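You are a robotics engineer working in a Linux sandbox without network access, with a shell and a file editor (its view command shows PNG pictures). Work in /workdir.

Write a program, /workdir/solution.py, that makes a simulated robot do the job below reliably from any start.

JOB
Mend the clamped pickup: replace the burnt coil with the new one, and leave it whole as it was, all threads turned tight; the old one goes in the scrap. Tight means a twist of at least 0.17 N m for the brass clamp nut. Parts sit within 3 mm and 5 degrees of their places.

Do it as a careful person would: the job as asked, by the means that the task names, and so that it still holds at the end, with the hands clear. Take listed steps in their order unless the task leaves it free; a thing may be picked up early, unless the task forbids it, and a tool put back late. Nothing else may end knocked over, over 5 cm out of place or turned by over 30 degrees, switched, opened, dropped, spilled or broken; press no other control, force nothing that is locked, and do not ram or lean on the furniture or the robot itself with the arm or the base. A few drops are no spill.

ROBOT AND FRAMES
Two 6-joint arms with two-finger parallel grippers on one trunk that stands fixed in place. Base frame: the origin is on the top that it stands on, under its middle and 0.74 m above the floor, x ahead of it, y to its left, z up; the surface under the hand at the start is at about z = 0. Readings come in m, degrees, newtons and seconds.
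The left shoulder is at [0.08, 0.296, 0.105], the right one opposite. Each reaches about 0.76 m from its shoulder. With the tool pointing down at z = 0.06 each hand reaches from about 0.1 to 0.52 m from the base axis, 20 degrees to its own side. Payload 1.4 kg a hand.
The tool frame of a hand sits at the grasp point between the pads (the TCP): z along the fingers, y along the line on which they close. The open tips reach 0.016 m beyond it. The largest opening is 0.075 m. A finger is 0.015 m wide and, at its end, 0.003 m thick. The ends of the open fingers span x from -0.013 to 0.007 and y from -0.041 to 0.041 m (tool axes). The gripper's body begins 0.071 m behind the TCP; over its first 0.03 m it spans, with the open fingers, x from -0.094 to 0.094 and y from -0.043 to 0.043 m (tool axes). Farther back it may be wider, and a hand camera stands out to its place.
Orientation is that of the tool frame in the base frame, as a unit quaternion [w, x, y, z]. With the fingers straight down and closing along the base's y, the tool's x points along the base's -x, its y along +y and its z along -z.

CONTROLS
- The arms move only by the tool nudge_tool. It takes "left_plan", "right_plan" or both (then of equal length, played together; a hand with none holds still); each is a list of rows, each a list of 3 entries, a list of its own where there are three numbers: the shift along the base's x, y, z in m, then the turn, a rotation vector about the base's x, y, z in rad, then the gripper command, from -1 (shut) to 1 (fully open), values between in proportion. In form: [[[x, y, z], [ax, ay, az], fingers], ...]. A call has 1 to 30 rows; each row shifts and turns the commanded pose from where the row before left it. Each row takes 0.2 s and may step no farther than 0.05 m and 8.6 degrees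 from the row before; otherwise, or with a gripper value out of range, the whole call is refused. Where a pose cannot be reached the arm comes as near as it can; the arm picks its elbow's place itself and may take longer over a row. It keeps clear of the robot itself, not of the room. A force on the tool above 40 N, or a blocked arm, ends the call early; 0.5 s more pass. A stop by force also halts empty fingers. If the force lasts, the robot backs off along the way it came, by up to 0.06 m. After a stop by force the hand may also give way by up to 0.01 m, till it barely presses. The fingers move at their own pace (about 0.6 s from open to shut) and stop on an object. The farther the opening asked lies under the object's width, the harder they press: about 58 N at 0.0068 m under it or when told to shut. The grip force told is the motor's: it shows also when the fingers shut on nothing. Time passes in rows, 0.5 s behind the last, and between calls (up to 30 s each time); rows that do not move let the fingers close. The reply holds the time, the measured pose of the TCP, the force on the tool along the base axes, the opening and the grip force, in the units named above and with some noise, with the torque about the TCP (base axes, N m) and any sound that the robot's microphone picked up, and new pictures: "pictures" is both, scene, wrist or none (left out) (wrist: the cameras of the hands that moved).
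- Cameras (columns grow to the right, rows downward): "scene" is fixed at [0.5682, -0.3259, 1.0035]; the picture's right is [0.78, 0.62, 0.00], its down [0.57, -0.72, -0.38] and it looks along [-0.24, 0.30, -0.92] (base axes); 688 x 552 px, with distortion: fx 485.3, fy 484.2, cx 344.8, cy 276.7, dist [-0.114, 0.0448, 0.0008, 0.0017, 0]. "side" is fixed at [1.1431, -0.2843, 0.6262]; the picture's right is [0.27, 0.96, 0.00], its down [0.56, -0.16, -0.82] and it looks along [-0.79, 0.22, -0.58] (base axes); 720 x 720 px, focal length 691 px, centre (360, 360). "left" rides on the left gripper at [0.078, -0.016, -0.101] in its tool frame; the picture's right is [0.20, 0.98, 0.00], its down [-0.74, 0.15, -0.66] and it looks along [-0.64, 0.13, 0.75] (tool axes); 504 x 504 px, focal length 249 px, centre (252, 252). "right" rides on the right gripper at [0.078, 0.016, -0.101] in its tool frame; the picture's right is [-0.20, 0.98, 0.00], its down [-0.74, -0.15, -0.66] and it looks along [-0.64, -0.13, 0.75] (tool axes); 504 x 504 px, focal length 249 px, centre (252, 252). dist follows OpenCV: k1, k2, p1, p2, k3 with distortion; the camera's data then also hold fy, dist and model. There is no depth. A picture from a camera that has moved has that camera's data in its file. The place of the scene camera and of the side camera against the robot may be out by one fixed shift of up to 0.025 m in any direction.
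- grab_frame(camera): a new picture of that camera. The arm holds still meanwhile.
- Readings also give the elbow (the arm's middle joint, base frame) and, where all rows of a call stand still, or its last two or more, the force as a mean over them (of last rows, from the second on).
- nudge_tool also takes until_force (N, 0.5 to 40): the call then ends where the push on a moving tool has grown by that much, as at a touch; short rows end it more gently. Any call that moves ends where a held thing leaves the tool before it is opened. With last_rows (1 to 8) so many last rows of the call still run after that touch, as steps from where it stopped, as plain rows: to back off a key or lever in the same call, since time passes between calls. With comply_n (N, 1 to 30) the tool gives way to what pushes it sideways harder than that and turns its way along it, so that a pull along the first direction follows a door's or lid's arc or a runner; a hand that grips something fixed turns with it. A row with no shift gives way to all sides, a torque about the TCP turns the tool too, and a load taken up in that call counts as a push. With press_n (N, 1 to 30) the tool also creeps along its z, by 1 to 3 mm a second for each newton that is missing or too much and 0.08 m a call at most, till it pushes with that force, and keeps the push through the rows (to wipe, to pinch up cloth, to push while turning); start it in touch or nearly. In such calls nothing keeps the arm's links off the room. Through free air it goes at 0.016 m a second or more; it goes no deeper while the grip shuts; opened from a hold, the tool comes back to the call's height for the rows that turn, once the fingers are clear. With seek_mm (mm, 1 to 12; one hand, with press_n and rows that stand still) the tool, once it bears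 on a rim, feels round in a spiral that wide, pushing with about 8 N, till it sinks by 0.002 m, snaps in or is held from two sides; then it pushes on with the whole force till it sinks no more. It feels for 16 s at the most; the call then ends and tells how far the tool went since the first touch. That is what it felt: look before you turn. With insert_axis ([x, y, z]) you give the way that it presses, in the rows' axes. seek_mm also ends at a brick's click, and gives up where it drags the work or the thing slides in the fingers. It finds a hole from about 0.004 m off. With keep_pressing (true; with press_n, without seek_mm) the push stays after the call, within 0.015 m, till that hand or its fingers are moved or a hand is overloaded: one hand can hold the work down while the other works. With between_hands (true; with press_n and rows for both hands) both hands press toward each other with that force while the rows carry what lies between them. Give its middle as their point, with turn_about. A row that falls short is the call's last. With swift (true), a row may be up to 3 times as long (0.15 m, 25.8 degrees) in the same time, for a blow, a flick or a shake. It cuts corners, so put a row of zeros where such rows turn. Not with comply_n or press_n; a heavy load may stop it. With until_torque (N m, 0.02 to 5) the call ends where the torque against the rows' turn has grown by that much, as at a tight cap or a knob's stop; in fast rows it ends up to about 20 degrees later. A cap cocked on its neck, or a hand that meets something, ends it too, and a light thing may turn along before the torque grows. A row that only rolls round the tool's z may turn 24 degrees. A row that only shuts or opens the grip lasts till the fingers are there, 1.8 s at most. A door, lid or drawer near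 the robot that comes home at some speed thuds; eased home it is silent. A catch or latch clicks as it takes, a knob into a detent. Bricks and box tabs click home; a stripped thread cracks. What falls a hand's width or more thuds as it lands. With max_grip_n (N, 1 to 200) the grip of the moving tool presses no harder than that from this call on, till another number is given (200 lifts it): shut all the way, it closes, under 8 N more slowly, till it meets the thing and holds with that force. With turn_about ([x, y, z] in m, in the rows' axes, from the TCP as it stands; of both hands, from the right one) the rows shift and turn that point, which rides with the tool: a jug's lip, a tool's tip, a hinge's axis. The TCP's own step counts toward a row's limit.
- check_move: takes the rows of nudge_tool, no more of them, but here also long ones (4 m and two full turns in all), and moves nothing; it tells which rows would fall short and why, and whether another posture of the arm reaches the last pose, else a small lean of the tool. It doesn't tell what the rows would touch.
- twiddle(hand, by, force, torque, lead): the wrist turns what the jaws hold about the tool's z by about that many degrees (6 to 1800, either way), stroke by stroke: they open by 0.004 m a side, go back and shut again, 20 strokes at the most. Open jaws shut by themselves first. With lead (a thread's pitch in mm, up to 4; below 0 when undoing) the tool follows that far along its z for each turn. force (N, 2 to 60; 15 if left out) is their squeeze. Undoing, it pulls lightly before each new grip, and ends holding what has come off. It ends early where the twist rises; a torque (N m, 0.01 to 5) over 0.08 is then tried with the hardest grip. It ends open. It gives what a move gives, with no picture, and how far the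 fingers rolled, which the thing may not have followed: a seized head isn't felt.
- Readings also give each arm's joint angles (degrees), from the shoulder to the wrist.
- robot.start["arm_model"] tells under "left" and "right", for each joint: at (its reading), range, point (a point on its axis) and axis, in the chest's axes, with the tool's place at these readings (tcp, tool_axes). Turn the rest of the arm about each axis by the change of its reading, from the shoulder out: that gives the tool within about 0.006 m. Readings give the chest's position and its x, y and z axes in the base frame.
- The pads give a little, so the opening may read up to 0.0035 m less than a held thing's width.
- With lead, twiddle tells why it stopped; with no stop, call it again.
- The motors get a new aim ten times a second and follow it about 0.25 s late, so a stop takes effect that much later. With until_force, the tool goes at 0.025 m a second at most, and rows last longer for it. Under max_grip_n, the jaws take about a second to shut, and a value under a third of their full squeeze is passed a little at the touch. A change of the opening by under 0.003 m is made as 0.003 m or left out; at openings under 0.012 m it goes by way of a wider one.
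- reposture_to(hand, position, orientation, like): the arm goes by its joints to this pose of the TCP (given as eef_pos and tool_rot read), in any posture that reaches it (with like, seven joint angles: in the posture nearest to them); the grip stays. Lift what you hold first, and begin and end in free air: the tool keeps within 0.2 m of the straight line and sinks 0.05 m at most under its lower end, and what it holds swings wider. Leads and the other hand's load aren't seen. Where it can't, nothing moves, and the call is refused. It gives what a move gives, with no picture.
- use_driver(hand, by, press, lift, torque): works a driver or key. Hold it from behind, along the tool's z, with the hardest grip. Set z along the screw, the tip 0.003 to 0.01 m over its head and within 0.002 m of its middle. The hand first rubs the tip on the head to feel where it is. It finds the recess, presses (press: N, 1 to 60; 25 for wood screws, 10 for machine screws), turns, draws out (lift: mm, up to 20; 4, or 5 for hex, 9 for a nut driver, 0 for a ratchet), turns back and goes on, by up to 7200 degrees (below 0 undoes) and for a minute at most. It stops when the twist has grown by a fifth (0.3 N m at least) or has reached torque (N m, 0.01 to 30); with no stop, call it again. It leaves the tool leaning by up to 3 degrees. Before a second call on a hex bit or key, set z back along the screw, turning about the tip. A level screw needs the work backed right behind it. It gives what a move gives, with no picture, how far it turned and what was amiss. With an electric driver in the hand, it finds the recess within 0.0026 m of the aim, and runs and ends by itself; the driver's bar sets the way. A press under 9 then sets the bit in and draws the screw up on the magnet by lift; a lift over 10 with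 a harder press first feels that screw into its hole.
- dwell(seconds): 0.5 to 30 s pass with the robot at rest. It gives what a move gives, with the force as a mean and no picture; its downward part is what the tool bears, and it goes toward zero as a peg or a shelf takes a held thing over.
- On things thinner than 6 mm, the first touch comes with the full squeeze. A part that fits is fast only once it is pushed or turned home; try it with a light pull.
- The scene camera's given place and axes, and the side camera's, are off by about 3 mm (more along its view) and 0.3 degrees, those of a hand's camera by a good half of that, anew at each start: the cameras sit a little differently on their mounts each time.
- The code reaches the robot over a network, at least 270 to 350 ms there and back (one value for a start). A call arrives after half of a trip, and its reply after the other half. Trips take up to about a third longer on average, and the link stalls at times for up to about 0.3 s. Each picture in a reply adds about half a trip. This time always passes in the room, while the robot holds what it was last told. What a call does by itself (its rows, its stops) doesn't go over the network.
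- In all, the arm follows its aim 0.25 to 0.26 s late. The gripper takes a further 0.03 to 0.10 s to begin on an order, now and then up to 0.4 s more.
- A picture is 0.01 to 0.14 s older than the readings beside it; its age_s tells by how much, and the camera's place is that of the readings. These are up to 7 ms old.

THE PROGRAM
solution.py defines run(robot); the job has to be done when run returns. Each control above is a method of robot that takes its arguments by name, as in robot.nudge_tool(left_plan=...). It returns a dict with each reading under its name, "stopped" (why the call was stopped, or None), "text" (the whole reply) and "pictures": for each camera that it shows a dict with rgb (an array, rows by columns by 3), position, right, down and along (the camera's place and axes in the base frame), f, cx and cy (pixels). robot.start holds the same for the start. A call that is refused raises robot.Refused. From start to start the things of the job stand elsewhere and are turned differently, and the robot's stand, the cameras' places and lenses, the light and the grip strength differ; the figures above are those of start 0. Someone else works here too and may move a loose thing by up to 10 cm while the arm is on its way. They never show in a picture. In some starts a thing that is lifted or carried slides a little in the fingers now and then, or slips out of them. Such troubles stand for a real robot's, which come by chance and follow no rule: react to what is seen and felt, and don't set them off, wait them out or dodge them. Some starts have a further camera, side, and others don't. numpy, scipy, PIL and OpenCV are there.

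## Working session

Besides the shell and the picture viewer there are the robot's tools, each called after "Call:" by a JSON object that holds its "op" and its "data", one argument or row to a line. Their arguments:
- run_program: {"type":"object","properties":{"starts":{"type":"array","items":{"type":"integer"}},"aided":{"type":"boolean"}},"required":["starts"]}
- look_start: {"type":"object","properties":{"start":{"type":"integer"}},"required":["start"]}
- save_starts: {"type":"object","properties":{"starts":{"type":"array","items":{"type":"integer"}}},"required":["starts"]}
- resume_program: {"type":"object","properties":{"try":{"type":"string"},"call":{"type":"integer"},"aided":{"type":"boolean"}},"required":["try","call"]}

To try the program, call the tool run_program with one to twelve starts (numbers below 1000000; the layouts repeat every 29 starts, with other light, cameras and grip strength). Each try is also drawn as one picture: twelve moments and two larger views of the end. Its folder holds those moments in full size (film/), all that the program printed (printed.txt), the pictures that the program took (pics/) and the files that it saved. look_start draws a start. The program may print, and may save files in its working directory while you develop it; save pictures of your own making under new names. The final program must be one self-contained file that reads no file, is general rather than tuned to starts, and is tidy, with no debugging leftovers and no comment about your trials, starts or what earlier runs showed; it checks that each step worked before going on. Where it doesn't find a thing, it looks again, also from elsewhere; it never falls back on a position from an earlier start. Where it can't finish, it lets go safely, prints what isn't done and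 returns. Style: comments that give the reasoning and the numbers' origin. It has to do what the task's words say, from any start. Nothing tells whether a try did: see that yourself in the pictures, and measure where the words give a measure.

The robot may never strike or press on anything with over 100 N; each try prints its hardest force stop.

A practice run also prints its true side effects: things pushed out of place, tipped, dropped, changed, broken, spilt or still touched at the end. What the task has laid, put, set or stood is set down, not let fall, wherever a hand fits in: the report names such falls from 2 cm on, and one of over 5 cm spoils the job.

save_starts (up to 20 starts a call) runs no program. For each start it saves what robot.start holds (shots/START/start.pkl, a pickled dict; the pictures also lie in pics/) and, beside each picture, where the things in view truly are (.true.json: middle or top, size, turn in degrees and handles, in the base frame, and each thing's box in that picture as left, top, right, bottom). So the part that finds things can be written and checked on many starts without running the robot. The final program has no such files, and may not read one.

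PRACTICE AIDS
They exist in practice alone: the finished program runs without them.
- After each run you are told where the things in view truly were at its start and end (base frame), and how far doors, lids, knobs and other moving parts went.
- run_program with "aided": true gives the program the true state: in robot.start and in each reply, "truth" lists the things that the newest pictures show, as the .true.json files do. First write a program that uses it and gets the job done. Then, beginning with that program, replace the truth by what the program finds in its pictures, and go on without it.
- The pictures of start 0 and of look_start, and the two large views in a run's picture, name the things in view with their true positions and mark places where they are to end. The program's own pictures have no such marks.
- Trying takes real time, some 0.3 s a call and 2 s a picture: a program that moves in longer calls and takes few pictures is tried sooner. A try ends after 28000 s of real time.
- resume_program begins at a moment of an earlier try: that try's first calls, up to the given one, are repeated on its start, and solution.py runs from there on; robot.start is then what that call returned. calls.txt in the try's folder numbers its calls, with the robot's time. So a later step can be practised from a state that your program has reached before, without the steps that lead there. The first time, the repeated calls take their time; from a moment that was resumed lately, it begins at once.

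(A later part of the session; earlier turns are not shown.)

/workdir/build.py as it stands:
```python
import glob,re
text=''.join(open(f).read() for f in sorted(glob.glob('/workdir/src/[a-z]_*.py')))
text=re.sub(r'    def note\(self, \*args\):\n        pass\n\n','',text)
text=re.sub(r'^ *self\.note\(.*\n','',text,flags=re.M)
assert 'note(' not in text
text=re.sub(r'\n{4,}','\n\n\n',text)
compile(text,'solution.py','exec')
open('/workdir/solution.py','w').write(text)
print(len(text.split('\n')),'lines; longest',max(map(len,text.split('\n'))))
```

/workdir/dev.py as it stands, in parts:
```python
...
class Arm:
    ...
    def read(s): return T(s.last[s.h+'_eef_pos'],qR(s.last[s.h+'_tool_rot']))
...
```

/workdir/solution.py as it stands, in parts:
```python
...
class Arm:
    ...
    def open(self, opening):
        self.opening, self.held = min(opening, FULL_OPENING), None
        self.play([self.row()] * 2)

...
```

View /workdir/runs/089_start371/film.png

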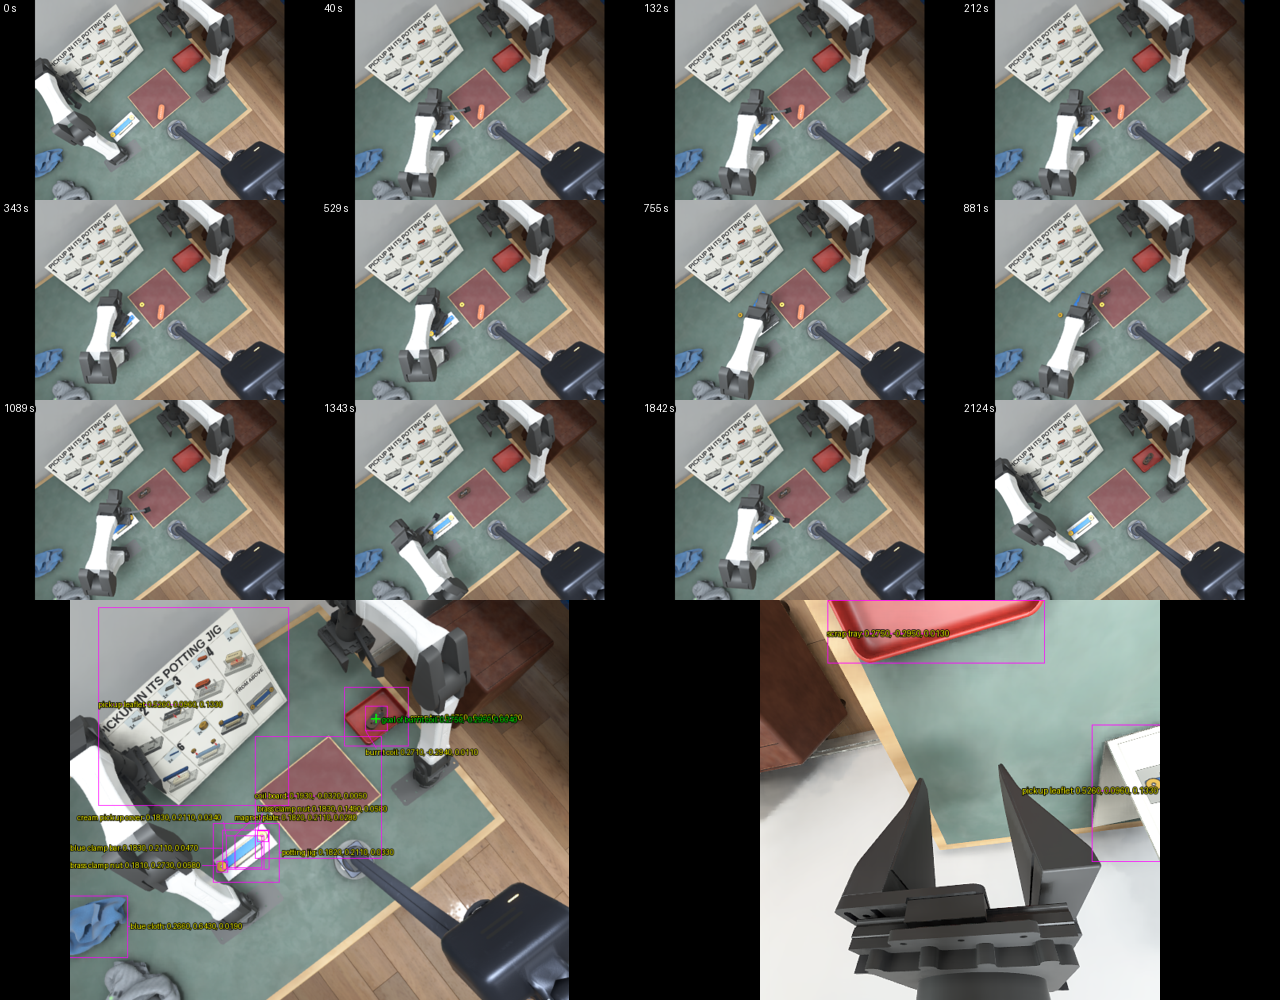

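View /workdir/runs/089_start297/film.png

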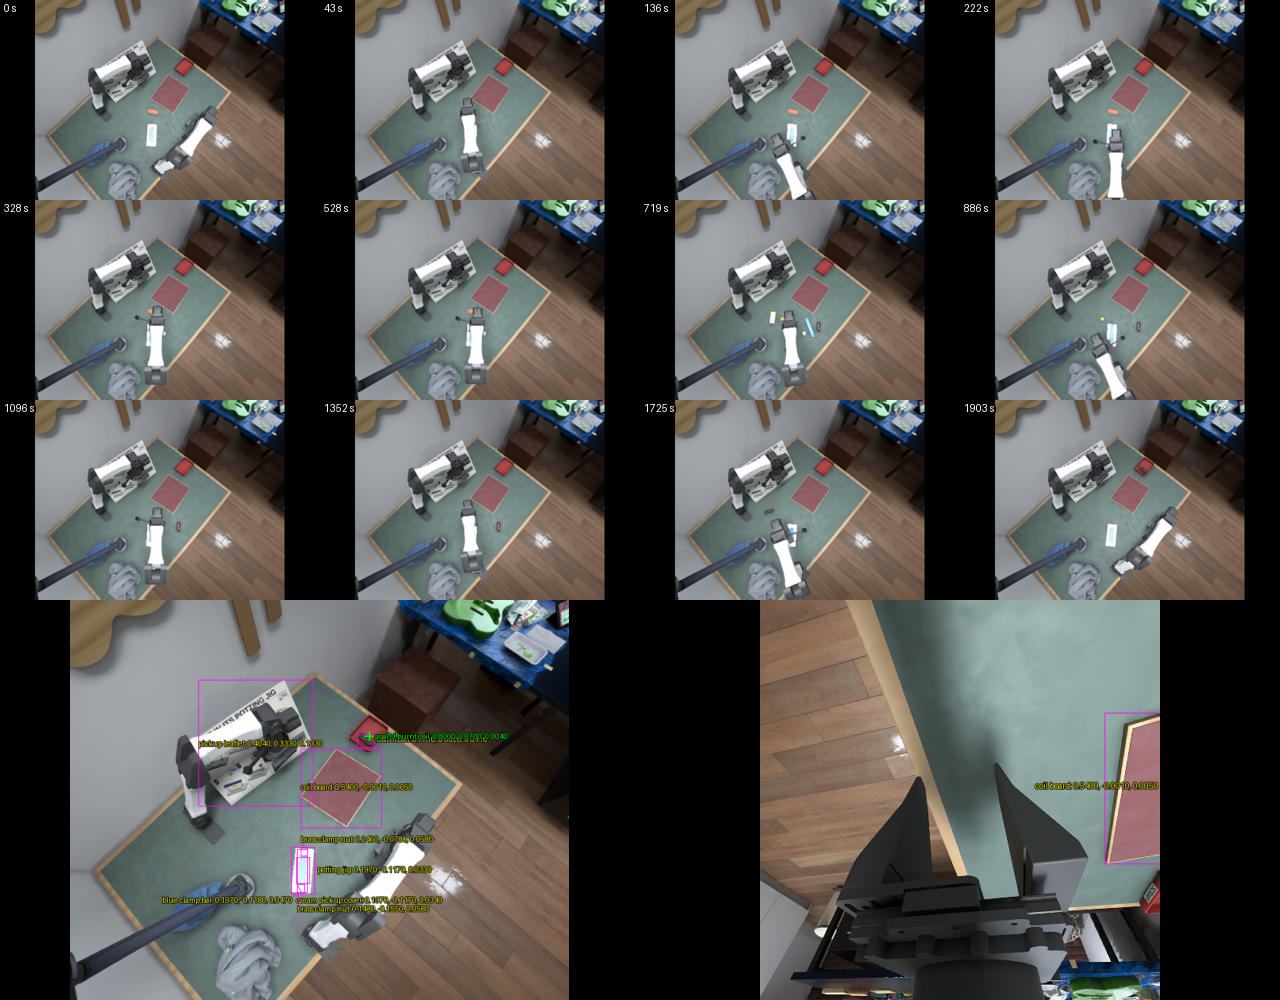

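```bash
cd /workdir && cat stub_twist2.py; tail -3 runs/089_start371/calls.txt; ls runs/089_start371
```

```text
import sys;sys.path.insert(0,'/workdir')
from dev2 import *
def run(robot):
    s=os.getcwd().split('start')[-1].split('_')[0]
    first=pickle.load(open(f'/workdir/shots/{s}/start.pkl','rb'))
    spy=Spy(robot);spy.start=first;job=Job(spy)
    for a in job.arms: a.play([a.row()])
    job.attempt(job.survey);arm=job.arm
    def yaws(nut):
        arm.look()
        c=moved(job.jig.pose,nut.seat[:3,3])
        ns=[t for t in spy.truth if 'nut' in t['name']];j=[t for t in spy.truth if 'jig' in t['name']]
        key='centre'
        n=min(ns,key=lambda t:norm(np.array(t[key][:2])-c[:2]))
        return int(n['yaw']),int(j[0]['yaw']) if j else None
    for nut in job.nuts:
        low,high=job.straddle(nut,1)
        base=[]
        for yaw in np.arange(high,high-15,-3):
            job.sweep(nut,yaw,yaw-3);base.append(round(float(job.twist()),2))
        high-=15
        job.grip_nut(nut,high,FULL_GRIP);out=[(round(job.twist(),2),yaws(nut))]
        for yaw in np.arange(high,high-45,-1.5):
            job.sweep(nut,yaw,yaw-1.5,bound=True);t=job.twist();out.append((round(t,2),yaws(nut)))
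            if t>0.46: break
        print('free',base);print(' '.join(f'{a:.2f}:{b[0]}/{b[1]}' for a,b in out));arm.open(nut.width+PLAY);arm.move(lifted(arm.pose,0.03))
1309 2117.7 s nudge_tool
1310 2121.2 s nudge_tool
1311 2123.9 s nudge_tool
calls.txt
film
film.png
pics
printed.txt
solution.py
```

Call:
{"op": "save_starts", "data": {
  "starts": [290,313]
}}

```text
shots/290: start.pkl, pics/000_scene.true.json, pics/000_right.true.json, pics/000_left.true.json, pics/000_side.true.json
shots/313: start.pkl, pics/000_scene.true.json, pics/000_right.true.json, pics/000_left.true.json, pics/000_side.true.json
```

```bash
cd /workdir && cmp solution.py sol_089.py && cp stub_twist2.py solution.py && tail -1 runs/089_start290/calls.txt && tail -1 runs/088_start313/calls.txt
```

```text
1097 2059.2 s nudge_tool
1147 2037.6 s nudge_tool
```

Call:
{"op": "resume_program", "data": {
  "try": "089_start290",
  "call": 1097,
  "aided": true
}}

```text
start 290: the program ran to its end; ended at 2333 s after 250 calls; force stops 0; side effects: none; picture: runs/091_start290/film.png
truly, at the start (base frame, m): potting jig middle [0.134, -0.131, 0.033], turned -43.0 degrees; magnet plate middle [0.134, -0.131, 0.028], turned -43.0 degrees; new coil middle [0.553, -0.064, 0.016], turned 44.0 degrees; cream pickup cover middle [0.134, -0.131, 0.034], turned -43.0 degrees; blue clamp bar middle [0.134, -0.131, 0.048], turned -43.0 degrees; brass clamp nut middle [0.089, -0.089, 0.059], turned -43.0 degrees; brass clamp nut middle [0.18, -0.173, 0.059], turned -43.0 degrees; scrap top [0.713, 0.106, 0.004], turned -20.0 degrees; pickup leaflet middle [0.382, 0.344, 0.133], turned -3.0 degrees; coil board middle [0.454, -0.003, 0.005], turned 9.0 degrees; scrap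 tray middle [0.713, 0.106, 0.013], turned -20.0 degrees
truly, at the end (base frame, m): potting jig middle [0.134, -0.131, 0.033], turned -46.0 degrees; magnet plate middle [0.134, -0.131, 0.028], turned -46.0 degrees; new coil middle [0.135, -0.131, 0.031], turned 134.0 degrees; cream pickup cover middle [0.134, -0.131, 0.034], turned -46.0 degrees; blue clamp bar middle [0.135, -0.131, 0.047], turned -46.0 degrees; brass clamp nut middle [0.09, -0.087, 0.058], turned -126.0 degrees; brass clamp nut middle [0.177, -0.176, 0.058], turned -61.0 degrees; burnt coil middle [0.699, 0.11, 0.011], turned -107.0 degrees; scrap top [0.713, 0.106, 0.004], turned -20.0 degrees; pickup leaflet middle [0.382, 0.344, 0.133], turned -3.0 degrees; coil board middle [0.454, -0.003, 0.005], turned 9.0 degrees; grey t-shirt middle [-0.206, -0.185, 0.041], its own corners (two of the hem, then the upper outer ends) [[-0.25, -0.321, 0.002], [-0.224, -0.185, 0.001], [-0.129, -0.271, 0.003], [-0.285, -0.255, 0.001]], the middle of its top edge [-0.197, -0.046, 0.009], 13% lying open; blue cloth middle [-0.193, 0.066, 0.019], its own corners [[-0.18, 0.016, 0.001], [-0.105, 0.078, 0.001], [-0.126, 0.085, 0.063], [-0.331, 0.106, 0.001]], 24% lying open; scrap tray middle [0.713, 0.106, 0.013], turned -20.0 degrees
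free [-0.0, 0.03, 0.02, 0.04, 0.01]
0.01:-59/-45 0.14:-59/-45 0.24:-59/-45 0.35:-60/-45 0.41:-60/-45 0.49:-61/-46
free [0.04, 0.02, 0.03, 0.02, 0.02]
0.02:-111/-46 0.13:-111/-46 0.16:-111/-46 0.19:-111/-46 0.13:-111/-46 0.07:-111/-46 0.05:-111/-46 0.01:-111/-46 0.02:-111/-46 0.12:-111/-46 0.23:-111/-46 0.29:-112/-46 0.34:-113/-46 0.32:-114/-46 0.34:-115/-46 0.36:-116/-46 0.35:-117/-46 0.34:-118/-46 0.39:-119/-46 0.40:-121/-46 0.43:-122/-46 0.36:-123/-46 0.42:-125/-46 0.50:-126/-46
```

Call:
{"op": "resume_program", "data": {
  "try": "088_start313",
  "call": 1147,
  "aided": true
}}

```text
start 313: the program ran to its end; ended at 2415 s after 360 calls; force stops 0; side effects: none; picture: runs/092_start313/film.png
truly, at the start (base frame, m): potting jig middle [0.175, 0.207, 0.033], turned -84.0 degrees; magnet plate middle [0.175, 0.207, 0.028], turned -84.0 degrees; new coil middle [0.122, 0.008, 0.016], turned 136.0 degrees; cream pickup cover middle [0.175, 0.207, 0.034], turned -84.0 degrees; blue clamp bar middle [0.175, 0.207, 0.048], turned -84.0 degrees; brass clamp nut middle [0.168, 0.269, 0.059], turned -84.0 degrees; brass clamp nut middle [0.182, 0.145, 0.059], turned -84.0 degrees; scrap top [0.275, -0.295, 0.004], turned -89.0 degrees; scrap tray middle [0.275, -0.295, 0.013], turned -89.0 degrees; pickup leaflet middle [0.526, 0.096, 0.133], turned -80.0 degrees; coil board middle [0.193, -0.032, 0.005], turned -87.0 degrees; blue cloth middle [0.266, 0.643, 0.019], its own corners [[0.216, 0.63, 0.001], [0.278, 0.555, 0.001], [0.285, 0.576, 0.063], [0.306, 0.781, 0.001]], 24% lying open
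truly, at the end (base frame, m): potting jig middle [0.187, 0.213, 0.033], turned -94.0 degrees; magnet plate middle [0.187, 0.213, 0.028], turned -94.0 degrees; new coil middle [0.187, 0.213, 0.031], turned 86.0 degrees; cream pickup cover middle [0.188, 0.213, 0.034], turned -94.0 degrees; blue clamp bar middle [0.188, 0.212, 0.047], turned -94.0 degrees; brass clamp nut middle [0.191, 0.274, 0.058], turned 81.0 degrees; brass clamp nut middle [0.183, 0.151, 0.058], turned -88.0 degrees; burnt coil middle [0.271, -0.294, 0.011], turned 105.0 degrees; scrap top [0.275, -0.295, 0.004], turned -89.0 degrees; scrap tray middle [0.275, -0.295, 0.013], turned -89.0 degrees; coil board middle [0.193, -0.032, 0.005], turned -87.0 degrees; pickup leaflet middle [0.526, 0.096, 0.133], turned -80.0 degrees; blue cloth middle [0.266, 0.643, 0.019], its own corners [[0.216, 0.63, 0.001], [0.278, 0.555, 0.001], [0.285, 0.576, 0.063], [0.306, 0.781, 0.001]], 24% lying open; grey t-shirt middle [0.015, 0.656, 0.041], its own corners (two of the hem, then the upper outer ends) [[-0.121, 0.7, 0.002], [0.015, 0.674, 0.001], [-0.071, 0.579, 0.003], [-0.055, 0.735, 0.001]], the middle of its top edge [0.154, 0.647, 0.009], 13% lying open
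free [0.02, 0.01, 0.01, 0.04, -0.01]
-0.00:-85/-94 0.11:-85/-94 0.15:-85/-94 0.12:-85/-94 0.05:-85/-94 0.08:-85/-94 0.00:-85/-94 -0.07:-85/-94 0.06:-85/-94 0.07:-85/-94 0.18:-85/-94 0.32:-85/-94 0.37:-86/-94 0.45:-87/-94 0.45:-87/-94 0.52:-88/-94
free [0.02, 0.02, 0.01, 0.05, 0.03]
-0.04:103/-94 0.11:103/-94 0.07:103/-94 0.14:103/-94 0.09:103/-94 0.03:103/-94 0.01:103/-94 0.02:103/-94 -0.04:103/-94 -0.01:104/-94 0.10:104/-94 0.13:103/-94 0.20:103/-94 0.27:103/-94 0.25:102/-94 0.35:101/-94 0.34:99/-94 0.35:98/-94 0.34:96/-94 0.34:95/-94 0.37:94/-94 0.35:93/-94 0.37:91/-94 0.41:90/-94 0.39:89/-94 0.40:88/-94 0.39:86/-94 0.42:85/-94 0.45:84/-94 0.39:83/-94 0.46:81/-94
```

```bash
cd /workdir && cp sol_089.py solution.py && python3 build.py && cmp solution.py sol_089.py && echo restored
```

```text
1884 lines; longest 120
restored
```

Call:
{"op": "run_program", "data": {
  "starts": [303,304,305,307,308,309,311,312,314,315,316,317]
}}

```text
start 303: the program ran to its end; ended at 1900 s after 931 calls; force stops 0; side effects: none; picture: runs/093_start303/film.png
truly, at the start (base frame, m): potting jig middle [0.237, 0.123, 0.033], turned -130.0 degrees; magnet plate middle [0.237, 0.123, 0.028], turned -130.0 degrees; new coil middle [0.245, -0.166, 0.016], turned 142.0 degrees; cream pickup cover middle [0.237, 0.123, 0.034], turned -130.0 degrees; blue clamp bar middle [0.237, 0.123, 0.048], turned -130.0 degrees; brass clamp nut middle [0.277, 0.171, 0.059], turned -130.0 degrees; brass clamp nut middle [0.198, 0.076, 0.059], turned -130.0 degrees; scrap top [0.411, -0.396, 0.004], turned -100.0 degrees; scrap tray middle [0.411, -0.396, 0.013], turned -100.0 degrees; coil board middle [0.297, -0.15, 0.005], turned -90.0 degrees; blue cloth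 middle [0.366, 0.543, 0.019], its own corners [[0.316, 0.53, 0.001], [0.378, 0.455, 0.001], [0.385, 0.476, 0.063], [0.406, 0.681, 0.001]], 24% lying open; pickup leaflet middle [0.63, 0.064, 0.133], turned -88.0 degrees; grey t-shirt middle [0.115, 0.556, 0.041], its own corners (two of the hem, then the upper outer ends) [[-0.021, 0.6, 0.002], [0.115, 0.574, 0.001], [0.029, 0.479, 0.003], [0.045, 0.635, 0.001]], the middle of its top edge [0.254, 0.547, 0.009], 13% lying open
truly, at the end (base frame, m): potting jig middle [0.236, 0.124, 0.033], turned -130.0 degrees; magnet plate middle [0.236, 0.124, 0.028], turned -131.0 degrees; cream pickup cover middle [0.237, 0.124, 0.034], turned -131.0 degrees; blue clamp bar middle [0.237, 0.123, 0.047], turned -130.0 degrees; brass clamp nut middle [0.276, 0.171, 0.058], turned -149.0 degrees; brass clamp nut middle [0.196, 0.077, 0.058], turned -132.0 degrees; burnt coil middle [0.412, -0.397, 0.011], turned 91.0 degrees; scrap top [0.411, -0.395, 0.004], turned -100.0 degrees; scrap tray middle [0.411, -0.395, 0.013], turned -100.0 degrees; coil board middle [0.297, -0.15, 0.005], turned -90.0 degrees; blue cloth middle [0.366, 0.543, 0.019], its own corners [[0.316, 0.53, 0.001], [0.378, 0.455, 0.001], [0.385, 0.476, 0.063], [0.406, 0.681, 0.001]], 24% lying open; pickup leaflet middle [0.63, 0.064, 0.133], turned -88.0 degrees; grey t-shirt middle [0.115, 0.556, 0.041], its own corners (two of the hem, then the upper outer ends) [[-0.021, 0.6, 0.002], [0.115, 0.574, 0.001], [0.029, 0.479, 0.003], [0.045, 0.635, 0.001]], the middle of its top edge [0.254, 0.547, 0.009], 13% lying open
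Trying again: the burnt coil slipped out of the fingers.
The pickup is mended, and the burnt coil is in the scrap.

start 304: the program ran to its end; ended at 1722 s after 812 calls; force stops 0; side effects: none; picture: runs/093_start304/film.png
truly, at the start (base frame, m): potting jig middle [0.286, 0.309, 0.033], turned -85.0 degrees; magnet plate middle [0.286, 0.309, 0.028], turned -85.0 degrees; new coil middle [0.252, 0.058, 0.016], turned 12.0 degrees; cream pickup cover middle [0.286, 0.309, 0.034], turned -85.0 degrees; blue clamp bar middle [0.286, 0.309, 0.048], turned -85.0 degrees; brass clamp nut middle [0.281, 0.37, 0.059], turned -85.0 degrees; brass clamp nut middle [0.291, 0.247, 0.059], turned -85.0 degrees; scrap top [0.302, -0.204, 0.004], turned -92.0 degrees; scrap tray middle [0.302, -0.204, 0.013], turned -92.0 degrees; pickup leaflet middle [0.568, 0.199, 0.133], turned -78.0 degrees; coil board middle [0.247, 0.042, 0.005], turned -105.0 degrees; blue cloth middle [0.316, 0.693, 0.019], its own corners [[0.266, 0.68, 0.001], [0.328, 0.605, 0.001], [0.335, 0.626, 0.063], [0.356, 0.831, 0.001]], 24% lying open
truly, at the end (base frame, m): potting jig middle [0.285, 0.309, 0.033], turned -85.0 degrees; magnet plate middle [0.286, 0.309, 0.028], turned -85.0 degrees; cream pickup cover middle [0.285, 0.31, 0.034], turned -86.0 degrees; blue clamp bar middle [0.286, 0.308, 0.047], turned -85.0 degrees; brass clamp nut middle [0.28, 0.37, 0.058], turned -81.0 degrees; brass clamp nut middle [0.29, 0.247, 0.058], turned -57.0 degrees; burnt coil middle [0.305, -0.202, 0.011], turned 85.0 degrees; scrap top [0.302, -0.204, 0.004], turned -92.0 degrees; scrap tray middle [0.302, -0.204, 0.013], turned -92.0 degrees; pickup leaflet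 middle [0.568, 0.199, 0.133], turned -78.0 degrees; coil board middle [0.247, 0.042, 0.005], turned -105.0 degrees; blue cloth middle [0.316, 0.693, 0.019], its own corners [[0.266, 0.68, 0.001], [0.328, 0.605, 0.001], [0.335, 0.626, 0.063], [0.356, 0.831, 0.001]], 24% lying open
Trying again: the burnt coil slipped out of the fingers.
The pickup is mended, and the burnt coil is in the scrap.

start 305: the program ran to its end; ended at 1808 s after 886 calls; force stops 0; side effects: none; picture: runs/093_start305/film.png
truly, at the start (base frame, m): potting jig middle [0.304, -0.177, 0.033], turned 48.0 degrees; magnet plate middle [0.304, -0.177, 0.028], turned 48.0 degrees; new coil middle [0.454, 0.004, 0.016], turned 71.0 degrees; cream pickup cover middle [0.304, -0.177, 0.034], turned 48.0 degrees; blue clamp bar middle [0.304, -0.177, 0.048], turned 48.0 degrees; brass clamp nut middle [0.263, -0.223, 0.059], turned 48.0 degrees; brass clamp nut middle [0.346, -0.131, 0.059], turned 48.0 degrees; scrap top [0.782, 0.051, 0.004], turned 4.0 degrees; pickup leaflet middle [0.441, 0.325, 0.133], turned -11.0 degrees; coil board middle [0.53, -0.005, 0.005], turned 0.0 degrees; scrap tray middle [0.782, 0.051, 0.013], turned 4.0 degrees
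truly, at the end (base frame, m): potting jig middle [0.304, -0.177, 0.033], turned 47.0 degrees; magnet plate middle [0.304, -0.176, 0.028], turned 47.0 degrees; new coil middle [0.304, -0.176, 0.031], turned 47.0 degrees; cream pickup cover middle [0.306, -0.176, 0.034], turned 47.0 degrees; blue clamp bar middle [0.305, -0.178, 0.047], turned 47.0 degrees; brass clamp nut middle [0.262, -0.222, 0.058], turned -17.0 degrees; brass clamp nut middle [0.346, -0.132, 0.058], turned 7.0 degrees; burnt coil middle [0.763, 0.039, 0.011], turned 104.0 degrees; scrap top [0.782, 0.051, 0.004], turned 4.0 degrees; pickup leaflet middle [0.441, 0.325, 0.133], turned -11.0 degrees; coil board middle [0.53, -0.005, 0.005], turned 0.0 degrees; scrap tray middle [0.782, 0.051, 0.013], turned 4.0 degrees
The pickup is mended, and the burnt coil is in the scrap.

start 307: the program ran to its end; ended at 1644 s after 785 calls; force stops 0; side effects: none; picture: runs/093_start307/film.png
truly, at the start (base frame, m): potting jig middle [0.266, -0.18, 0.033], turned -23.0 degrees; magnet plate middle [0.266, -0.18, 0.028], turned -23.0 degrees; new coil middle [0.403, -0.053, 0.016], turned 124.0 degrees; cream pickup cover middle [0.266, -0.18, 0.034], turned -23.0 degrees; blue clamp bar middle [0.266, -0.18, 0.048], turned -23.0 degrees; brass clamp nut middle [0.209, -0.155, 0.059], turned -23.0 degrees; brass clamp nut middle [0.323, -0.204, 0.059], turned -23.0 degrees; scrap top [0.78, 0.054, 0.004], turned 0.0 degrees; pickup leaflet middle [0.398, 0.34, 0.133], turned -6.0 degrees; coil board middle [0.528, 0.004, 0.005], turned 1.0 degrees; scrap tray middle [0.78, 0.054, 0.013], turned 0.0 degrees
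truly, at the end (base frame, m): potting jig middle [0.265, -0.18, 0.033], turned -24.0 degrees; magnet plate middle [0.266, -0.18, 0.028], turned -24.0 degrees; new coil middle [0.265, -0.18, 0.031], turned -23.0 degrees; cream pickup cover middle [0.266, -0.18, 0.034], turned -23.0 degrees; blue clamp bar middle [0.267, -0.179, 0.047], turned -24.0 degrees; brass clamp nut middle [0.209, -0.155, 0.058], turned 5.0 degrees; brass clamp nut middle [0.322, -0.205, 0.058], turned 61.0 degrees; burnt coil middle [0.753, 0.048, 0.011], turned -111.0 degrees; scrap top [0.779, 0.054, 0.004], turned 0.0 degrees; pickup leaflet middle [0.398, 0.34, 0.133], turned -6.0 degrees; coil board middle [0.528, 0.004, 0.005], turned 1.0 degrees; scrap tray middle [0.779, 0.054, 0.013], turned 0.0 degrees
The pickup is mended, and the burnt coil is in the scrap.

start 308: the program ran to its end; ended at 1810 s after 897 calls; force stops 0; side effects: none; picture: runs/093_start308/film.png
truly, at the start (base frame, m): potting jig middle [0.252, 0.267, 0.033], turned -117.0 degrees; magnet plate middle [0.252, 0.267, 0.028], turned -117.0 degrees; new coil middle [0.232, 0.02, 0.013], turned -146.0 degrees; cream pickup cover middle [0.252, 0.267, 0.034], turned -117.0 degrees; blue clamp bar middle [0.252, 0.267, 0.048], turned -117.0 degrees; brass clamp nut middle [0.28, 0.323, 0.059], turned -117.0 degrees; brass clamp nut middle [0.225, 0.212, 0.059], turned -117.0 degrees; scrap top [0.433, -0.372, 0.004], turned -76.0 degrees; scrap tray middle [0.433, -0.372, 0.013], turned -76.0 degrees; coil board middle [0.298, -0.125, 0.005], turned -92.0 degrees; blue cloth middle [0.366, 0.543, 0.019], its own corners [[0.316, 0.53, 0.001], [0.378, 0.455, 0.001], [0.385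, 0.476, 0.063], [0.406, 0.681, 0.001]], 24% lying open; pickup leaflet middle [0.626, 0.034, 0.133], turned -91.0 degrees; grey t-shirt middle [0.115, 0.556, 0.041], its own corners (two of the hem, then the upper outer ends) [[-0.021, 0.6, 0.002], [0.115, 0.574, 0.001], [0.029, 0.479, 0.003], [0.045, 0.635, 0.001]], the middle of its top edge [0.254, 0.547, 0.009], 13% lying open
truly, at the end (base frame, m): potting jig middle [0.254, 0.266, 0.033], turned -114.0 degrees; magnet plate middle [0.254, 0.267, 0.028], turned -115.0 degrees; cream pickup cover middle [0.254, 0.266, 0.034], turned -115.0 degrees; blue clamp bar middle [0.254, 0.265, 0.047], turned -115.0 degrees; brass clamp nut middle [0.279, 0.322, 0.058], turned -157.0 degrees; brass clamp nut middle [0.228, 0.209, 0.058], turned -61.0 degrees; burnt coil middle [0.432, -0.372, 0.011], turned 110.0 degrees; scrap top [0.433, -0.372, 0.004], turned -76.0 degrees; scrap tray middle [0.433, -0.372, 0.013], turned -76.0 degrees; coil board middle [0.298, -0.125, 0.005], turned -92.0 degrees; blue cloth middle [0.366, 0.543, 0.019], its own corners [[0.316, 0.53, 0.001], [0.378, 0.455, 0.001], [0.385, 0.476, 0.063], [0.406, 0.681, 0.001]], 24% lying open; pickup leaflet middle [0.626, 0.034, 0.133], turned -91.0 degrees; grey t-shirt middle [0.115, 0.556, 0.041], its own corners (two of the hem, then the upper outer ends) [[-0.021, 0.6, 0.002], [0.115, 0.574, 0.001], [0.029, 0.479, 0.003], [0.045, 0.635, 0.001]], the middle of its top edge [0.254, 0.547, 0.009], 13% lying open
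The pickup is mended, and the burnt coil is in the scrap.

start 309: the program ran to its end; ended at 1675 s after 775 calls; force stops 0; side effects: none; picture: runs/093_start309/film.png
truly, at the start (base frame, m): potting jig middle [0.218, 0.157, 0.033], turned -72.0 degrees; magnet plate middle [0.218, 0.157, 0.028], turned -72.0 degrees; new coil middle [0.217, 0.029, 0.007], turned -160.0 degrees; cream pickup cover middle [0.218, 0.157, 0.034], turned -72.0 degrees; blue clamp bar middle [0.218, 0.157, 0.048], turned -72.0 degrees; brass clamp nut middle [0.199, 0.216, 0.059], turned -72.0 degrees; brass clamp nut middle [0.237, 0.098, 0.059], turned -72.0 degrees; scrap top [0.337, -0.378, 0.004], turned -111.0 degrees; scrap tray middle [0.337, -0.378, 0.013], turned -111.0 degrees; coil board middle [0.292, -0.133, 0.005], turned -91.0 degrees; blue cloth middle [0.366, 0.543, 0.019], its own corners [[0.316, 0.53, 0.001], [0.378, 0.455, 0.001], [0.385, 0.476, 0.063], [0.406, 0.681, 0.001]], 24% lying open; pickup leaflet middle [0.62, 0.051, 0.133], turned -78.0 degrees; grey t-shirt middle [0.115, 0.556, 0.041], its own corners (two of the hem, then the upper outer ends) [[-0.021, 0.6, 0.002], [0.115, 0.574, 0.001], [0.029, 0.479, 0.003], [0.045, 0.635, 0.001]], the middle of its top edge [0.254, 0.547, 0.009], 13% lying open
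truly, at the end (base frame, m): potting jig middle [0.218, 0.157, 0.033], turned -72.0 degrees; magnet plate middle [0.218, 0.157, 0.028], turned -72.0 degrees; cream pickup cover middle [0.219, 0.157, 0.034], turned -72.0 degrees; blue clamp bar middle [0.219, 0.157, 0.047], turned -72.0 degrees; brass clamp nut middle [0.199, 0.216, 0.058], turned 13.0 degrees; brass clamp nut middle [0.237, 0.098, 0.058], turned -5.0 degrees; burnt coil middle [0.339, -0.377, 0.011], turned 57.0 degrees; scrap top [0.337, -0.378, 0.004], turned -111.0 degrees; scrap tray middle [0.337, -0.378, 0.013], turned -111.0 degrees; coil board middle [0.292, -0.133, 0.005], turned -91.0 degrees; blue cloth middle [0.366, 0.543, 0.019], its own corners [[0.316, 0.53, 0.001], [0.378, 0.455, 0.001], [0.385, 0.476, 0.063], [0.406, 0.681, 0.001]], 24% lying open; pickup leaflet middle [0.62, 0.051, 0.133], turned -78.0 degrees; grey t-shirt middle [0.115, 0.556, 0.041], its own corners (two of the hem, then the upper outer ends) [[-0.021, 0.6, 0.002], [0.115, 0.574, 0.001], [0.029, 0.479, 0.003], [0.045, 0.635, 0.001]], the middle of its top edge [0.254, 0.547, 0.009], 13% lying open
The pickup is mended, and the burnt coil is in the scrap.

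start 311: the program ran to its end; ended at 1535 s after 734 calls; force stops 0; side effects: none; picture: runs/093_start311/film.png
truly, at the start (base frame, m): potting jig middle [0.191, 0.217, 0.033], turned -99.0 degrees; magnet plate middle [0.191, 0.217, 0.028], turned -99.0 degrees; new coil middle [0.241, 0.033, 0.016], turned -35.0 degrees; cream pickup cover middle [0.191, 0.217, 0.034], turned -99.0 degrees; blue clamp bar middle [0.191, 0.217, 0.048], turned -99.0 degrees; brass clamp nut middle [0.201, 0.279, 0.059], turned -99.0 degrees; brass clamp nut middle [0.182, 0.156, 0.059], turned -99.0 degrees; scrap top [0.388, -0.295, 0.004], turned -81.0 degrees; scrap tray middle [0.388, -0.295, 0.013], turned -81.0 degrees; pickup leaflet middle [0.663, 0.171, 0.133], turned -91.0 degrees; coil board middle [0.297, -0.045, 0.005], turned -82.0 degrees; blue cloth middle [0.366, 0.643, 0.019], its own corners [[0.316, 0.63, 0.001], [0.378, 0.555, 0.001], [0.385, 0.576, 0.063], [0.406, 0.781, 0.001]], 24% lying open
truly, at the end (base frame, m): potting jig middle [0.189, 0.219, 0.033], turned -96.0 degrees; magnet plate middle [0.189, 0.219, 0.028], turned -97.0 degrees; cream pickup cover middle [0.189, 0.218, 0.034], turned -97.0 degrees; blue clamp bar middle [0.189, 0.219, 0.048], turned -96.0 degrees; brass clamp nut middle [0.196, 0.281, 0.059], turned 108.0 degrees; brass clamp nut middle [0.182, 0.157, 0.059], turned 110.0 degrees; burnt coil middle [0.385, -0.295, 0.011], turned 105.0 degrees; scrap top [0.388, -0.295, 0.004], turned -81.0 degrees; scrap tray middle [0.388, -0.295, 0.013], turned -81.0 degrees; pickup leaflet middle [0.663, 0.171, 0.133], turned -91.0 degrees; coil board middle [0.297, -0.045, 0.005], turned -82.0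 degrees; blue cloth middle [0.366, 0.643, 0.019], its own corners [[0.316, 0.63, 0.001], [0.378, 0.555, 0.001], [0.385, 0.576, 0.063], [0.406, 0.781, 0.001]], 24% lying open
The pickup is mended, and the burnt coil is in the scrap.

start 312: the program ran to its end; ended at 1733 s after 851 calls; force stops 0; side effects: none; picture: runs/093_start312/film.png
truly, at the start (base frame, m): potting jig middle [0.24, 0.192, 0.033], turned -98.0 degrees; magnet plate middle [0.24, 0.192, 0.028], turned -98.0 degrees; new coil middle [0.273, -0.172, 0.016], turned -157.0 degrees; cream pickup cover middle [0.24, 0.192, 0.034], turned -98.0 degrees; blue clamp bar middle [0.24, 0.192, 0.048], turned -98.0 degrees; brass clamp nut middle [0.248, 0.253, 0.059], turned -98.0 degrees; brass clamp nut middle [0.231, 0.13, 0.059], turned -98.0 degrees; scrap top [0.327, -0.393, 0.004], turned -88.0 degrees; scrap tray middle [0.327, -0.393, 0.013], turned -88.0 degrees; coil board middle [0.287, -0.081, 0.005], turned -92.0 degrees; blue cloth middle [0.366, 0.543, 0.019], its own corners [[0.316, 0.53, 0.001], [0.378, 0.455, 0.001], [0.385, 0.476, 0.063], [0.406, 0.681, 0.001]], 24% lying open; pickup leaflet middle [0.614, 0.011, 0.133], turned -76.0 degrees; grey t-shirt middle [0.115, 0.556, 0.041], its own corners (two of the hem, then the upper outer ends) [[-0.021, 0.6, 0.002], [0.115, 0.574, 0.001], [0.029, 0.479, 0.003], [0.045, 0.635, 0.001]], the middle of its top edge [0.254, 0.547, 0.009], 13% lying open
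truly, at the end (base frame, m): potting jig middle [0.239, 0.192, 0.033], turned -98.0 degrees; magnet plate middle [0.239, 0.193, 0.028], turned -97.0 degrees; cream pickup cover middle [0.239, 0.193, 0.034], turned -98.0 degrees; blue clamp bar middle [0.24, 0.191, 0.047], turned -98.0 degrees; brass clamp nut middle [0.247, 0.254, 0.058], turned -51.0 degrees; brass clamp nut middle [0.231, 0.131, 0.058], turned -35.0 degrees; burnt coil middle [0.327, -0.394, 0.011], turned 104.0 degrees; scrap top [0.327, -0.393, 0.004], turned -88.0 degrees; scrap tray middle [0.327, -0.393, 0.013], turned -88.0 degrees; blue cloth middle [0.366, 0.543, 0.019], its own corners [[0.316, 0.53, 0.001], [0.378, 0.455, 0.001], [0.385, 0.476, 0.063], [0.406, 0.681, 0.001]], 24% lying open; coil board middle [0.287, -0.081, 0.005], turned -92.0 degrees; pickup leaflet middle [0.614, 0.011, 0.133], turned -76.0 degrees; grey t-shirt middle [0.115, 0.556, 0.041], its own corners (two of the hem, then the upper outer ends) [[-0.021, 0.6, 0.002], [0.115, 0.574, 0.001], [0.029, 0.479, 0.003], [0.045, 0.635, 0.001]], the middle of its top edge [0.254, 0.547, 0.009], 13% lying open
The pickup is mended, and the burnt coil is in the scrap.

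start 314: the program ran to its end; ended at 1741 s after 884 calls; force stops 0; side effects: none; picture: runs/093_start314/film.png
truly, at the start (base frame, m): potting jig middle [0.176, 0.144, 0.033], turned -7.0 degrees; magnet plate middle [0.176, 0.144, 0.028], turned -7.0 degrees; new coil middle [0.233, -0.167, 0.016], turned -96.0 degrees; cream pickup cover middle [0.176, 0.144, 0.034], turned -7.0 degrees; blue clamp bar middle [0.176, 0.144, 0.048], turned -7.0 degrees; brass clamp nut middle [0.114, 0.151, 0.059], turned -7.0 degrees; brass clamp nut middle [0.237, 0.136, 0.059], turned -7.0 degrees; scrap top [0.37, -0.342, 0.004], turned -106.0 degrees; scrap tray middle [0.37, -0.342, 0.013], turned -106.0 degrees; blue cloth middle [0.366, 0.543, 0.019], its own corners [[0.316, 0.53, 0.001], [0.378, 0.455, 0.001], [0.385, 0.476, 0.063], [0.406, 0.681, 0.001]], 24% lying open; coil board middle [0.297, -0.076, 0.005], turned -84.0 degrees; pickup leaflet middle [0.623, 0.065, 0.133], turned -81.0 degrees; grey t-shirt middle [0.115, 0.556, 0.041], its own corners (two of the hem, then the upper outer ends) [[-0.021, 0.6, 0.002], [0.115, 0.574, 0.001], [0.029, 0.479, 0.003], [0.045, 0.635, 0.001]], the middle of its top edge [0.254, 0.547, 0.009], 13% lying open
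truly, at the end (base frame, m): potting jig middle [0.175, 0.145, 0.033], turned -6.0 degrees; magnet plate middle [0.175, 0.145, 0.028], turned -7.0 degrees; new coil middle [0.175, 0.145, 0.031], turned -7.0 degrees; cream pickup cover middle [0.175, 0.145, 0.034], turned -7.0 degrees; blue clamp bar middle [0.176, 0.146, 0.047], turned -7.0 degrees; brass clamp nut middle [0.113, 0.152, 0.058], turned -10.0 degrees; brass clamp nut middle [0.236, 0.138, 0.058], turned -28.0 degrees; burnt coil middle [0.366, -0.343, 0.011], turned 64.0 degrees; scrap top [0.37, -0.342, 0.004], turned -106.0 degrees; scrap tray middle [0.37, -0.342, 0.013], turned -106.0 degrees; blue cloth middle [0.366, 0.543, 0.019], its own corners [[0.316, 0.53, 0.001], [0.378, 0.455, 0.001], [0.385, 0.476, 0.063], [0.406, 0.681, 0.001]], 24% lying open; coil board middle [0.297, -0.076, 0.005], turned -84.0 degrees; pickup leaflet middle [0.623, 0.065, 0.133], turned -81.0 degrees; grey t-shirt middle [0.115, 0.556, 0.041], its own corners (two of the hem, then the upper outer ends) [[-0.021, 0.6, 0.002], [0.115, 0.574, 0.001], [0.029, 0.479, 0.003], [0.045, 0.635, 0.001]], the middle of its top edge [0.254, 0.547, 0.009], 13% lying open
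The pickup is mended, and the burnt coil is in the scrap.

start 315: the program ran to its end; ended at 1869 s after 954 calls; force stops 0; side effects: none; picture: runs/093_start315/film.png
truly, at the start (base frame, m): potting jig middle [0.238, 0.297, 0.033], turned -124.0 degrees; magnet plate middle [0.238, 0.297, 0.028], turned -124.0 degrees; new coil middle [0.271, -0.211, 0.016], turned 102.0 degrees; cream pickup cover middle [0.238, 0.297, 0.034], turned -124.0 degrees; blue clamp bar middle [0.238, 0.297, 0.048], turned -124.0 degrees; brass clamp nut middle [0.272, 0.348, 0.059], turned -124.0 degrees; brass clamp nut middle [0.203, 0.245, 0.059], turned -124.0 degrees; scrap top [0.354, -0.369, 0.004], turned -55.0 degrees; scrap tray middle [0.354, -0.369, 0.013], turned -55.0 degrees; coil board middle [0.305, -0.11, 0.005], turned -96.0 degrees; blue cloth middle [0.366, 0.543, 0.019], its own corners [[0.316, 0.53, 0.001], [0.378, 0.455, 0.001], [0.385, 0.476, 0.063], [0.406, 0.681, 0.001]], 24% lying open; pickup leaflet middle [0.607, 0.009, 0.133], turned -94.0 degrees; grey t-shirt middle [0.115, 0.556, 0.041], its own corners (two of the hem, then the upper outer ends) [[-0.021, 0.6, 0.002], [0.115, 0.574, 0.001], [0.029, 0.479, 0.003], [0.045, 0.635, 0.001]], the middle of its top edge [0.254, 0.547, 0.009], 13% lying open
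truly, at the end (base frame, m): potting jig middle [0.238, 0.297, 0.033], turned -125.0 degrees; magnet plate middle [0.239, 0.297, 0.028], turned -125.0 degrees; cream pickup cover middle [0.238, 0.297, 0.034], turned -125.0 degrees; blue clamp bar middle [0.238, 0.296, 0.047], turned -125.0 degrees; brass clamp nut middle [0.273, 0.348, 0.058], turned -108.0 degrees; brass clamp nut middle [0.202, 0.246, 0.058], turned -116.0 degrees; burnt coil middle [0.355, -0.369, 0.011], turned 133.0 degrees; scrap top [0.354, -0.369, 0.004], turned -55.0 degrees; scrap tray middle [0.354, -0.369, 0.013], turned -55.0 degrees; coil board middle [0.305, -0.111, 0.005], turned -96.0 degrees; blue cloth middle [0.366, 0.543, 0.019], its own corners [[0.315, 0.53, 0.001], [0.378, 0.455, 0.001], [0.384, 0.475, 0.06], [0.406, 0.681, 0.001]], 24% lying open; pickup leaflet middle [0.607, 0.009, 0.133], turned -94.0 degrees; grey t-shirt middle [0.115, 0.556, 0.041], its own corners (two of the hem, then the upper outer ends) [[-0.021, 0.6, 0.002], [0.115, 0.574, 0.001], [0.029, 0.479, 0.003], [0.045, 0.635, 0.001]], the middle of its top edge [0.254, 0.547, 0.009], 13% lying open
The pickup is mended, and the burnt coil is in the scrap.

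start 316: the program ran to its end; ended at 1700 s after 817 calls; force stops 0; side effects: none; picture: runs/093_start316/film.png
truly, at the start (base frame, m): potting jig middle [0.265, 0.247, 0.033], turned -92.0 degrees; magnet plate middle [0.265, 0.247, 0.028], turned -92.0 degrees; new coil middle [0.22, 0.059, 0.016], turned 38.0 degrees; cream pickup cover middle [0.265, 0.247, 0.034], turned -92.0 degrees; blue clamp bar middle [0.265, 0.247, 0.048], turned -92.0 degrees; brass clamp nut middle [0.267, 0.309, 0.059], turned -92.0 degrees; brass clamp nut middle [0.263, 0.185, 0.059], turned -92.0 degrees; scrap top [0.415, -0.265, 0.004], turned -89.0 degrees; scrap tray middle [0.415, -0.265, 0.013], turned -89.0 degrees; pickup leaflet middle [0.616, 0.124, 0.133], turned -83.0 degrees; coil board middle [0.303, -0.021, 0.005], turned -79.0 degrees; blue cloth middle [0.366, 0.643, 0.019], its own corners [[0.316, 0.63, 0.001], [0.378, 0.555, 0.001], [0.385, 0.576, 0.063], [0.406, 0.781, 0.001]], 24% lying open
truly, at the end (base frame, m): potting jig middle [0.265, 0.247, 0.033], turned -91.0 degrees; magnet plate middle [0.265, 0.248, 0.028], turned -92.0 degrees; new coil middle [0.265, 0.247, 0.031], turned 89.0 degrees; cream pickup cover middle [0.265, 0.247, 0.034], turned -91.0 degrees; blue clamp bar middle [0.264, 0.247, 0.047], turned -92.0 degrees; brass clamp nut middle [0.266, 0.309, 0.058], turned -60.0 degrees; brass clamp nut middle [0.264, 0.185, 0.058], turned -112.0 degrees; burnt coil middle [0.414, -0.265, 0.011], turned -100.0 degrees; scrap top [0.415, -0.265, 0.004], turned -89.0 degrees; scrap tray middle [0.415, -0.265, 0.013], turned -89.0 degrees; pickup leaflet middle [0.616, 0.124, 0.133], turned -83.0 degrees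; coil board middle [0.303, -0.021, 0.005], turned -79.0 degrees; blue cloth middle [0.366, 0.643, 0.019], its own corners [[0.316, 0.63, 0.001], [0.378, 0.555, 0.001], [0.385, 0.576, 0.063], [0.406, 0.781, 0.001]], 24% lying open
The pickup is mended, and the burnt coil is in the scrap.

start 317: the program ran to its end; ended at 1622 s after 768 calls; force stops 0; side effects: none; picture: runs/093_start317/film.png
truly, at the start (base frame, m): potting jig middle [0.259, 0.257, 0.033], turned -107.0 degrees; magnet plate middle [0.259, 0.257, 0.028], turned -107.0 degrees; new coil middle [0.296, 0.05, 0.016], turned 19.0 degrees; cream pickup cover middle [0.259, 0.257, 0.034], turned -107.0 degrees; blue clamp bar middle [0.259, 0.257, 0.048], turned -107.0 degrees; brass clamp nut middle [0.278, 0.316, 0.059], turned -107.0 degrees; brass clamp nut middle [0.241, 0.198, 0.059], turned -107.0 degrees; scrap top [0.387, -0.296, 0.004], turned -82.0 degrees; scrap tray middle [0.387, -0.296, 0.013], turned -82.0 degrees; pickup leaflet middle [0.632, 0.122, 0.133], turned -86.0 degrees; coil board middle [0.295, -0.057, 0.005], turned -95.0 degrees; blue cloth middle [0.366, 0.643, 0.019], its own corners [[0.316, 0.63, 0.001], [0.378, 0.555, 0.001], [0.385, 0.576, 0.063], [0.406, 0.781, 0.001]], 24% lying open
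truly, at the end (base frame, m): potting jig middle [0.258, 0.257, 0.033], turned -108.0 degrees; magnet plate middle [0.259, 0.257, 0.028], turned -108.0 degrees; cream pickup cover middle [0.259, 0.257, 0.034], turned -108.0 degrees; blue clamp bar middle [0.259, 0.257, 0.047], turned -108.0 degrees; brass clamp nut middle [0.277, 0.316, 0.058], turned -105.0 degrees; brass clamp nut middle [0.239, 0.198, 0.058], turned -60.0 degrees; burnt coil middle [0.387, -0.298, 0.011], turned 106.0 degrees; scrap top [0.387, -0.296, 0.004], turned -82.0 degrees; scrap tray middle [0.387, -0.296, 0.013], turned -82.0 degrees; pickup leaflet middle [0.632, 0.122, 0.133], turned -86.0 degrees; coil board middle [0.295, -0.057, 0.005], turned -95.0 degrees; blue cloth middle [0.366, 0.643, 0.019], its own corners [[0.316, 0.63, 0.001], [0.378, 0.555, 0.001], [0.385, 0.576, 0.063], [0.406, 0.781, 0.001]], 24% lying open
The pickup is mended, and the burnt coil is in the scrap.
```

Call:
{"op": "save_starts", "data": {
  "starts": [311]
}}

```text
shots/311: start.pkl, pics/000_scene.true.json, pics/000_right.true.json, pics/000_left.true.json, pics/000_side.true.json
```

```bash
cd /workdir && cmp solution.py sol_089.py && cp stub_twist2.py solution.py && tail -1 runs/093_start311/calls.txt
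```

```text
734 1535.0 s nudge_tool
```

Call:
{"op": "resume_program", "data": {
  "try": "093_start311",
  "call": 734,
  "aided": true
}}

```text
start 311: the program ran to its end; ended at 1757 s after 187 calls; force stops 0; side effects: none; picture: runs/095_start311/film.png
truly, at the start (base frame, m): potting jig middle [0.191, 0.217, 0.033], turned -99.0 degrees; magnet plate middle [0.191, 0.217, 0.028], turned -99.0 degrees; new coil middle [0.241, 0.033, 0.016], turned -35.0 degrees; cream pickup cover middle [0.191, 0.217, 0.034], turned -99.0 degrees; blue clamp bar middle [0.191, 0.217, 0.048], turned -99.0 degrees; brass clamp nut middle [0.201, 0.279, 0.059], turned -99.0 degrees; brass clamp nut middle [0.182, 0.156, 0.059], turned -99.0 degrees; scrap top [0.388, -0.295, 0.004], turned -81.0 degrees; scrap tray middle [0.388, -0.295, 0.013], turned -81.0 degrees; pickup leaflet middle [0.663, 0.171, 0.133], turned -91.0 degrees; coil board middle [0.297, -0.045, 0.005], turned -82.0 degrees; blue cloth middle [0.366, 0.643, 0.019], its own corners [[0.316, 0.63, 0.001], [0.378, 0.555, 0.001], [0.385, 0.576, 0.063], [0.406, 0.781, 0.001]], 24% lying open
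truly, at the end (base frame, m): potting jig middle [0.189, 0.219, 0.033], turned -97.0 degrees; magnet plate middle [0.189, 0.219, 0.028], turned -97.0 degrees; new coil middle [0.189, 0.219, 0.031], turned -97.0 degrees; cream pickup cover middle [0.189, 0.218, 0.034], turned -97.0 degrees; blue clamp bar middle [0.189, 0.219, 0.048], turned -96.0 degrees; brass clamp nut middle [0.196, 0.28, 0.059], turned 103.0 degrees; brass clamp nut middle [0.182, 0.157, 0.059], turned 106.0 degrees; burnt coil middle [0.385, -0.295, 0.011], turned 105.0 degrees; scrap top [0.388, -0.295, 0.004], turned -81.0 degrees; scrap tray middle [0.388, -0.295, 0.013], turned -81.0 degrees; coil board middle [0.297, -0.045, 0.005], turned -82.0 degrees; grey t-shirt middle [0.115, 0.656, 0.041], its own corners (two of the hem, then the upper outer ends) [[-0.021, 0.7, 0.002], [0.115, 0.674, 0.001], [0.029, 0.579, 0.003], [0.045, 0.735, 0.001]], the middle of its top edge [0.254, 0.647, 0.009], 13% lying open; blue cloth middle [0.366, 0.643, 0.019], its own corners [[0.316, 0.63, 0.001], [0.378, 0.555, 0.001], [0.385, 0.576, 0.063], [0.406, 0.781, 0.001]], 24% lying open
free [0.01, 0.04, 0.01, 0.02, 0.04]
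-0.04:111/-96 -0.06:111/-96 -0.02:111/-96 -0.01:111/-96 0.14:111/-96 0.23:111/-96 0.25:110/-96 0.32:110/-96 0.38:109/-96 0.39:108/-97 0.40:107/-97 0.47:106/-97
free [0.01, 0.01, 0.03, 0.02, 0.04]
-0.05:109/-97 0.07:109/-97 0.17:108/-97 0.26:108/-97 0.28:108/-97 0.41:107/-97 0.45:106/-97 0.45:105/-97 0.50:104/-97
```

```bash
cd /workdir && cp sol_089.py solution.py && cmp solution.py runs/093_start317/solution.py && cmp solution.py runs/089_start290/solution.py && echo "final = tested text" && python3 -c "import ast;ast.parse(open('solution.py').read())" && cat runs/089_*/printed.txt runs/093_*/printed.txt | sort | uniq -c; grep -l "slipped" runs/089_*/printed.txt runs/093_*/printed.txt | wc -l
```

```text
final = tested text
     24 The pickup is mended, and the burnt coil is in the scrap.
      6 Trying again: the burnt coil slipped out of the fingers.
      1 Trying again: the clamp nut does not sit right.
      2 Trying again: the clamp nut slipped out of the fingers.
      2 Trying again: the new coil slipped out of the fingers.
8
```

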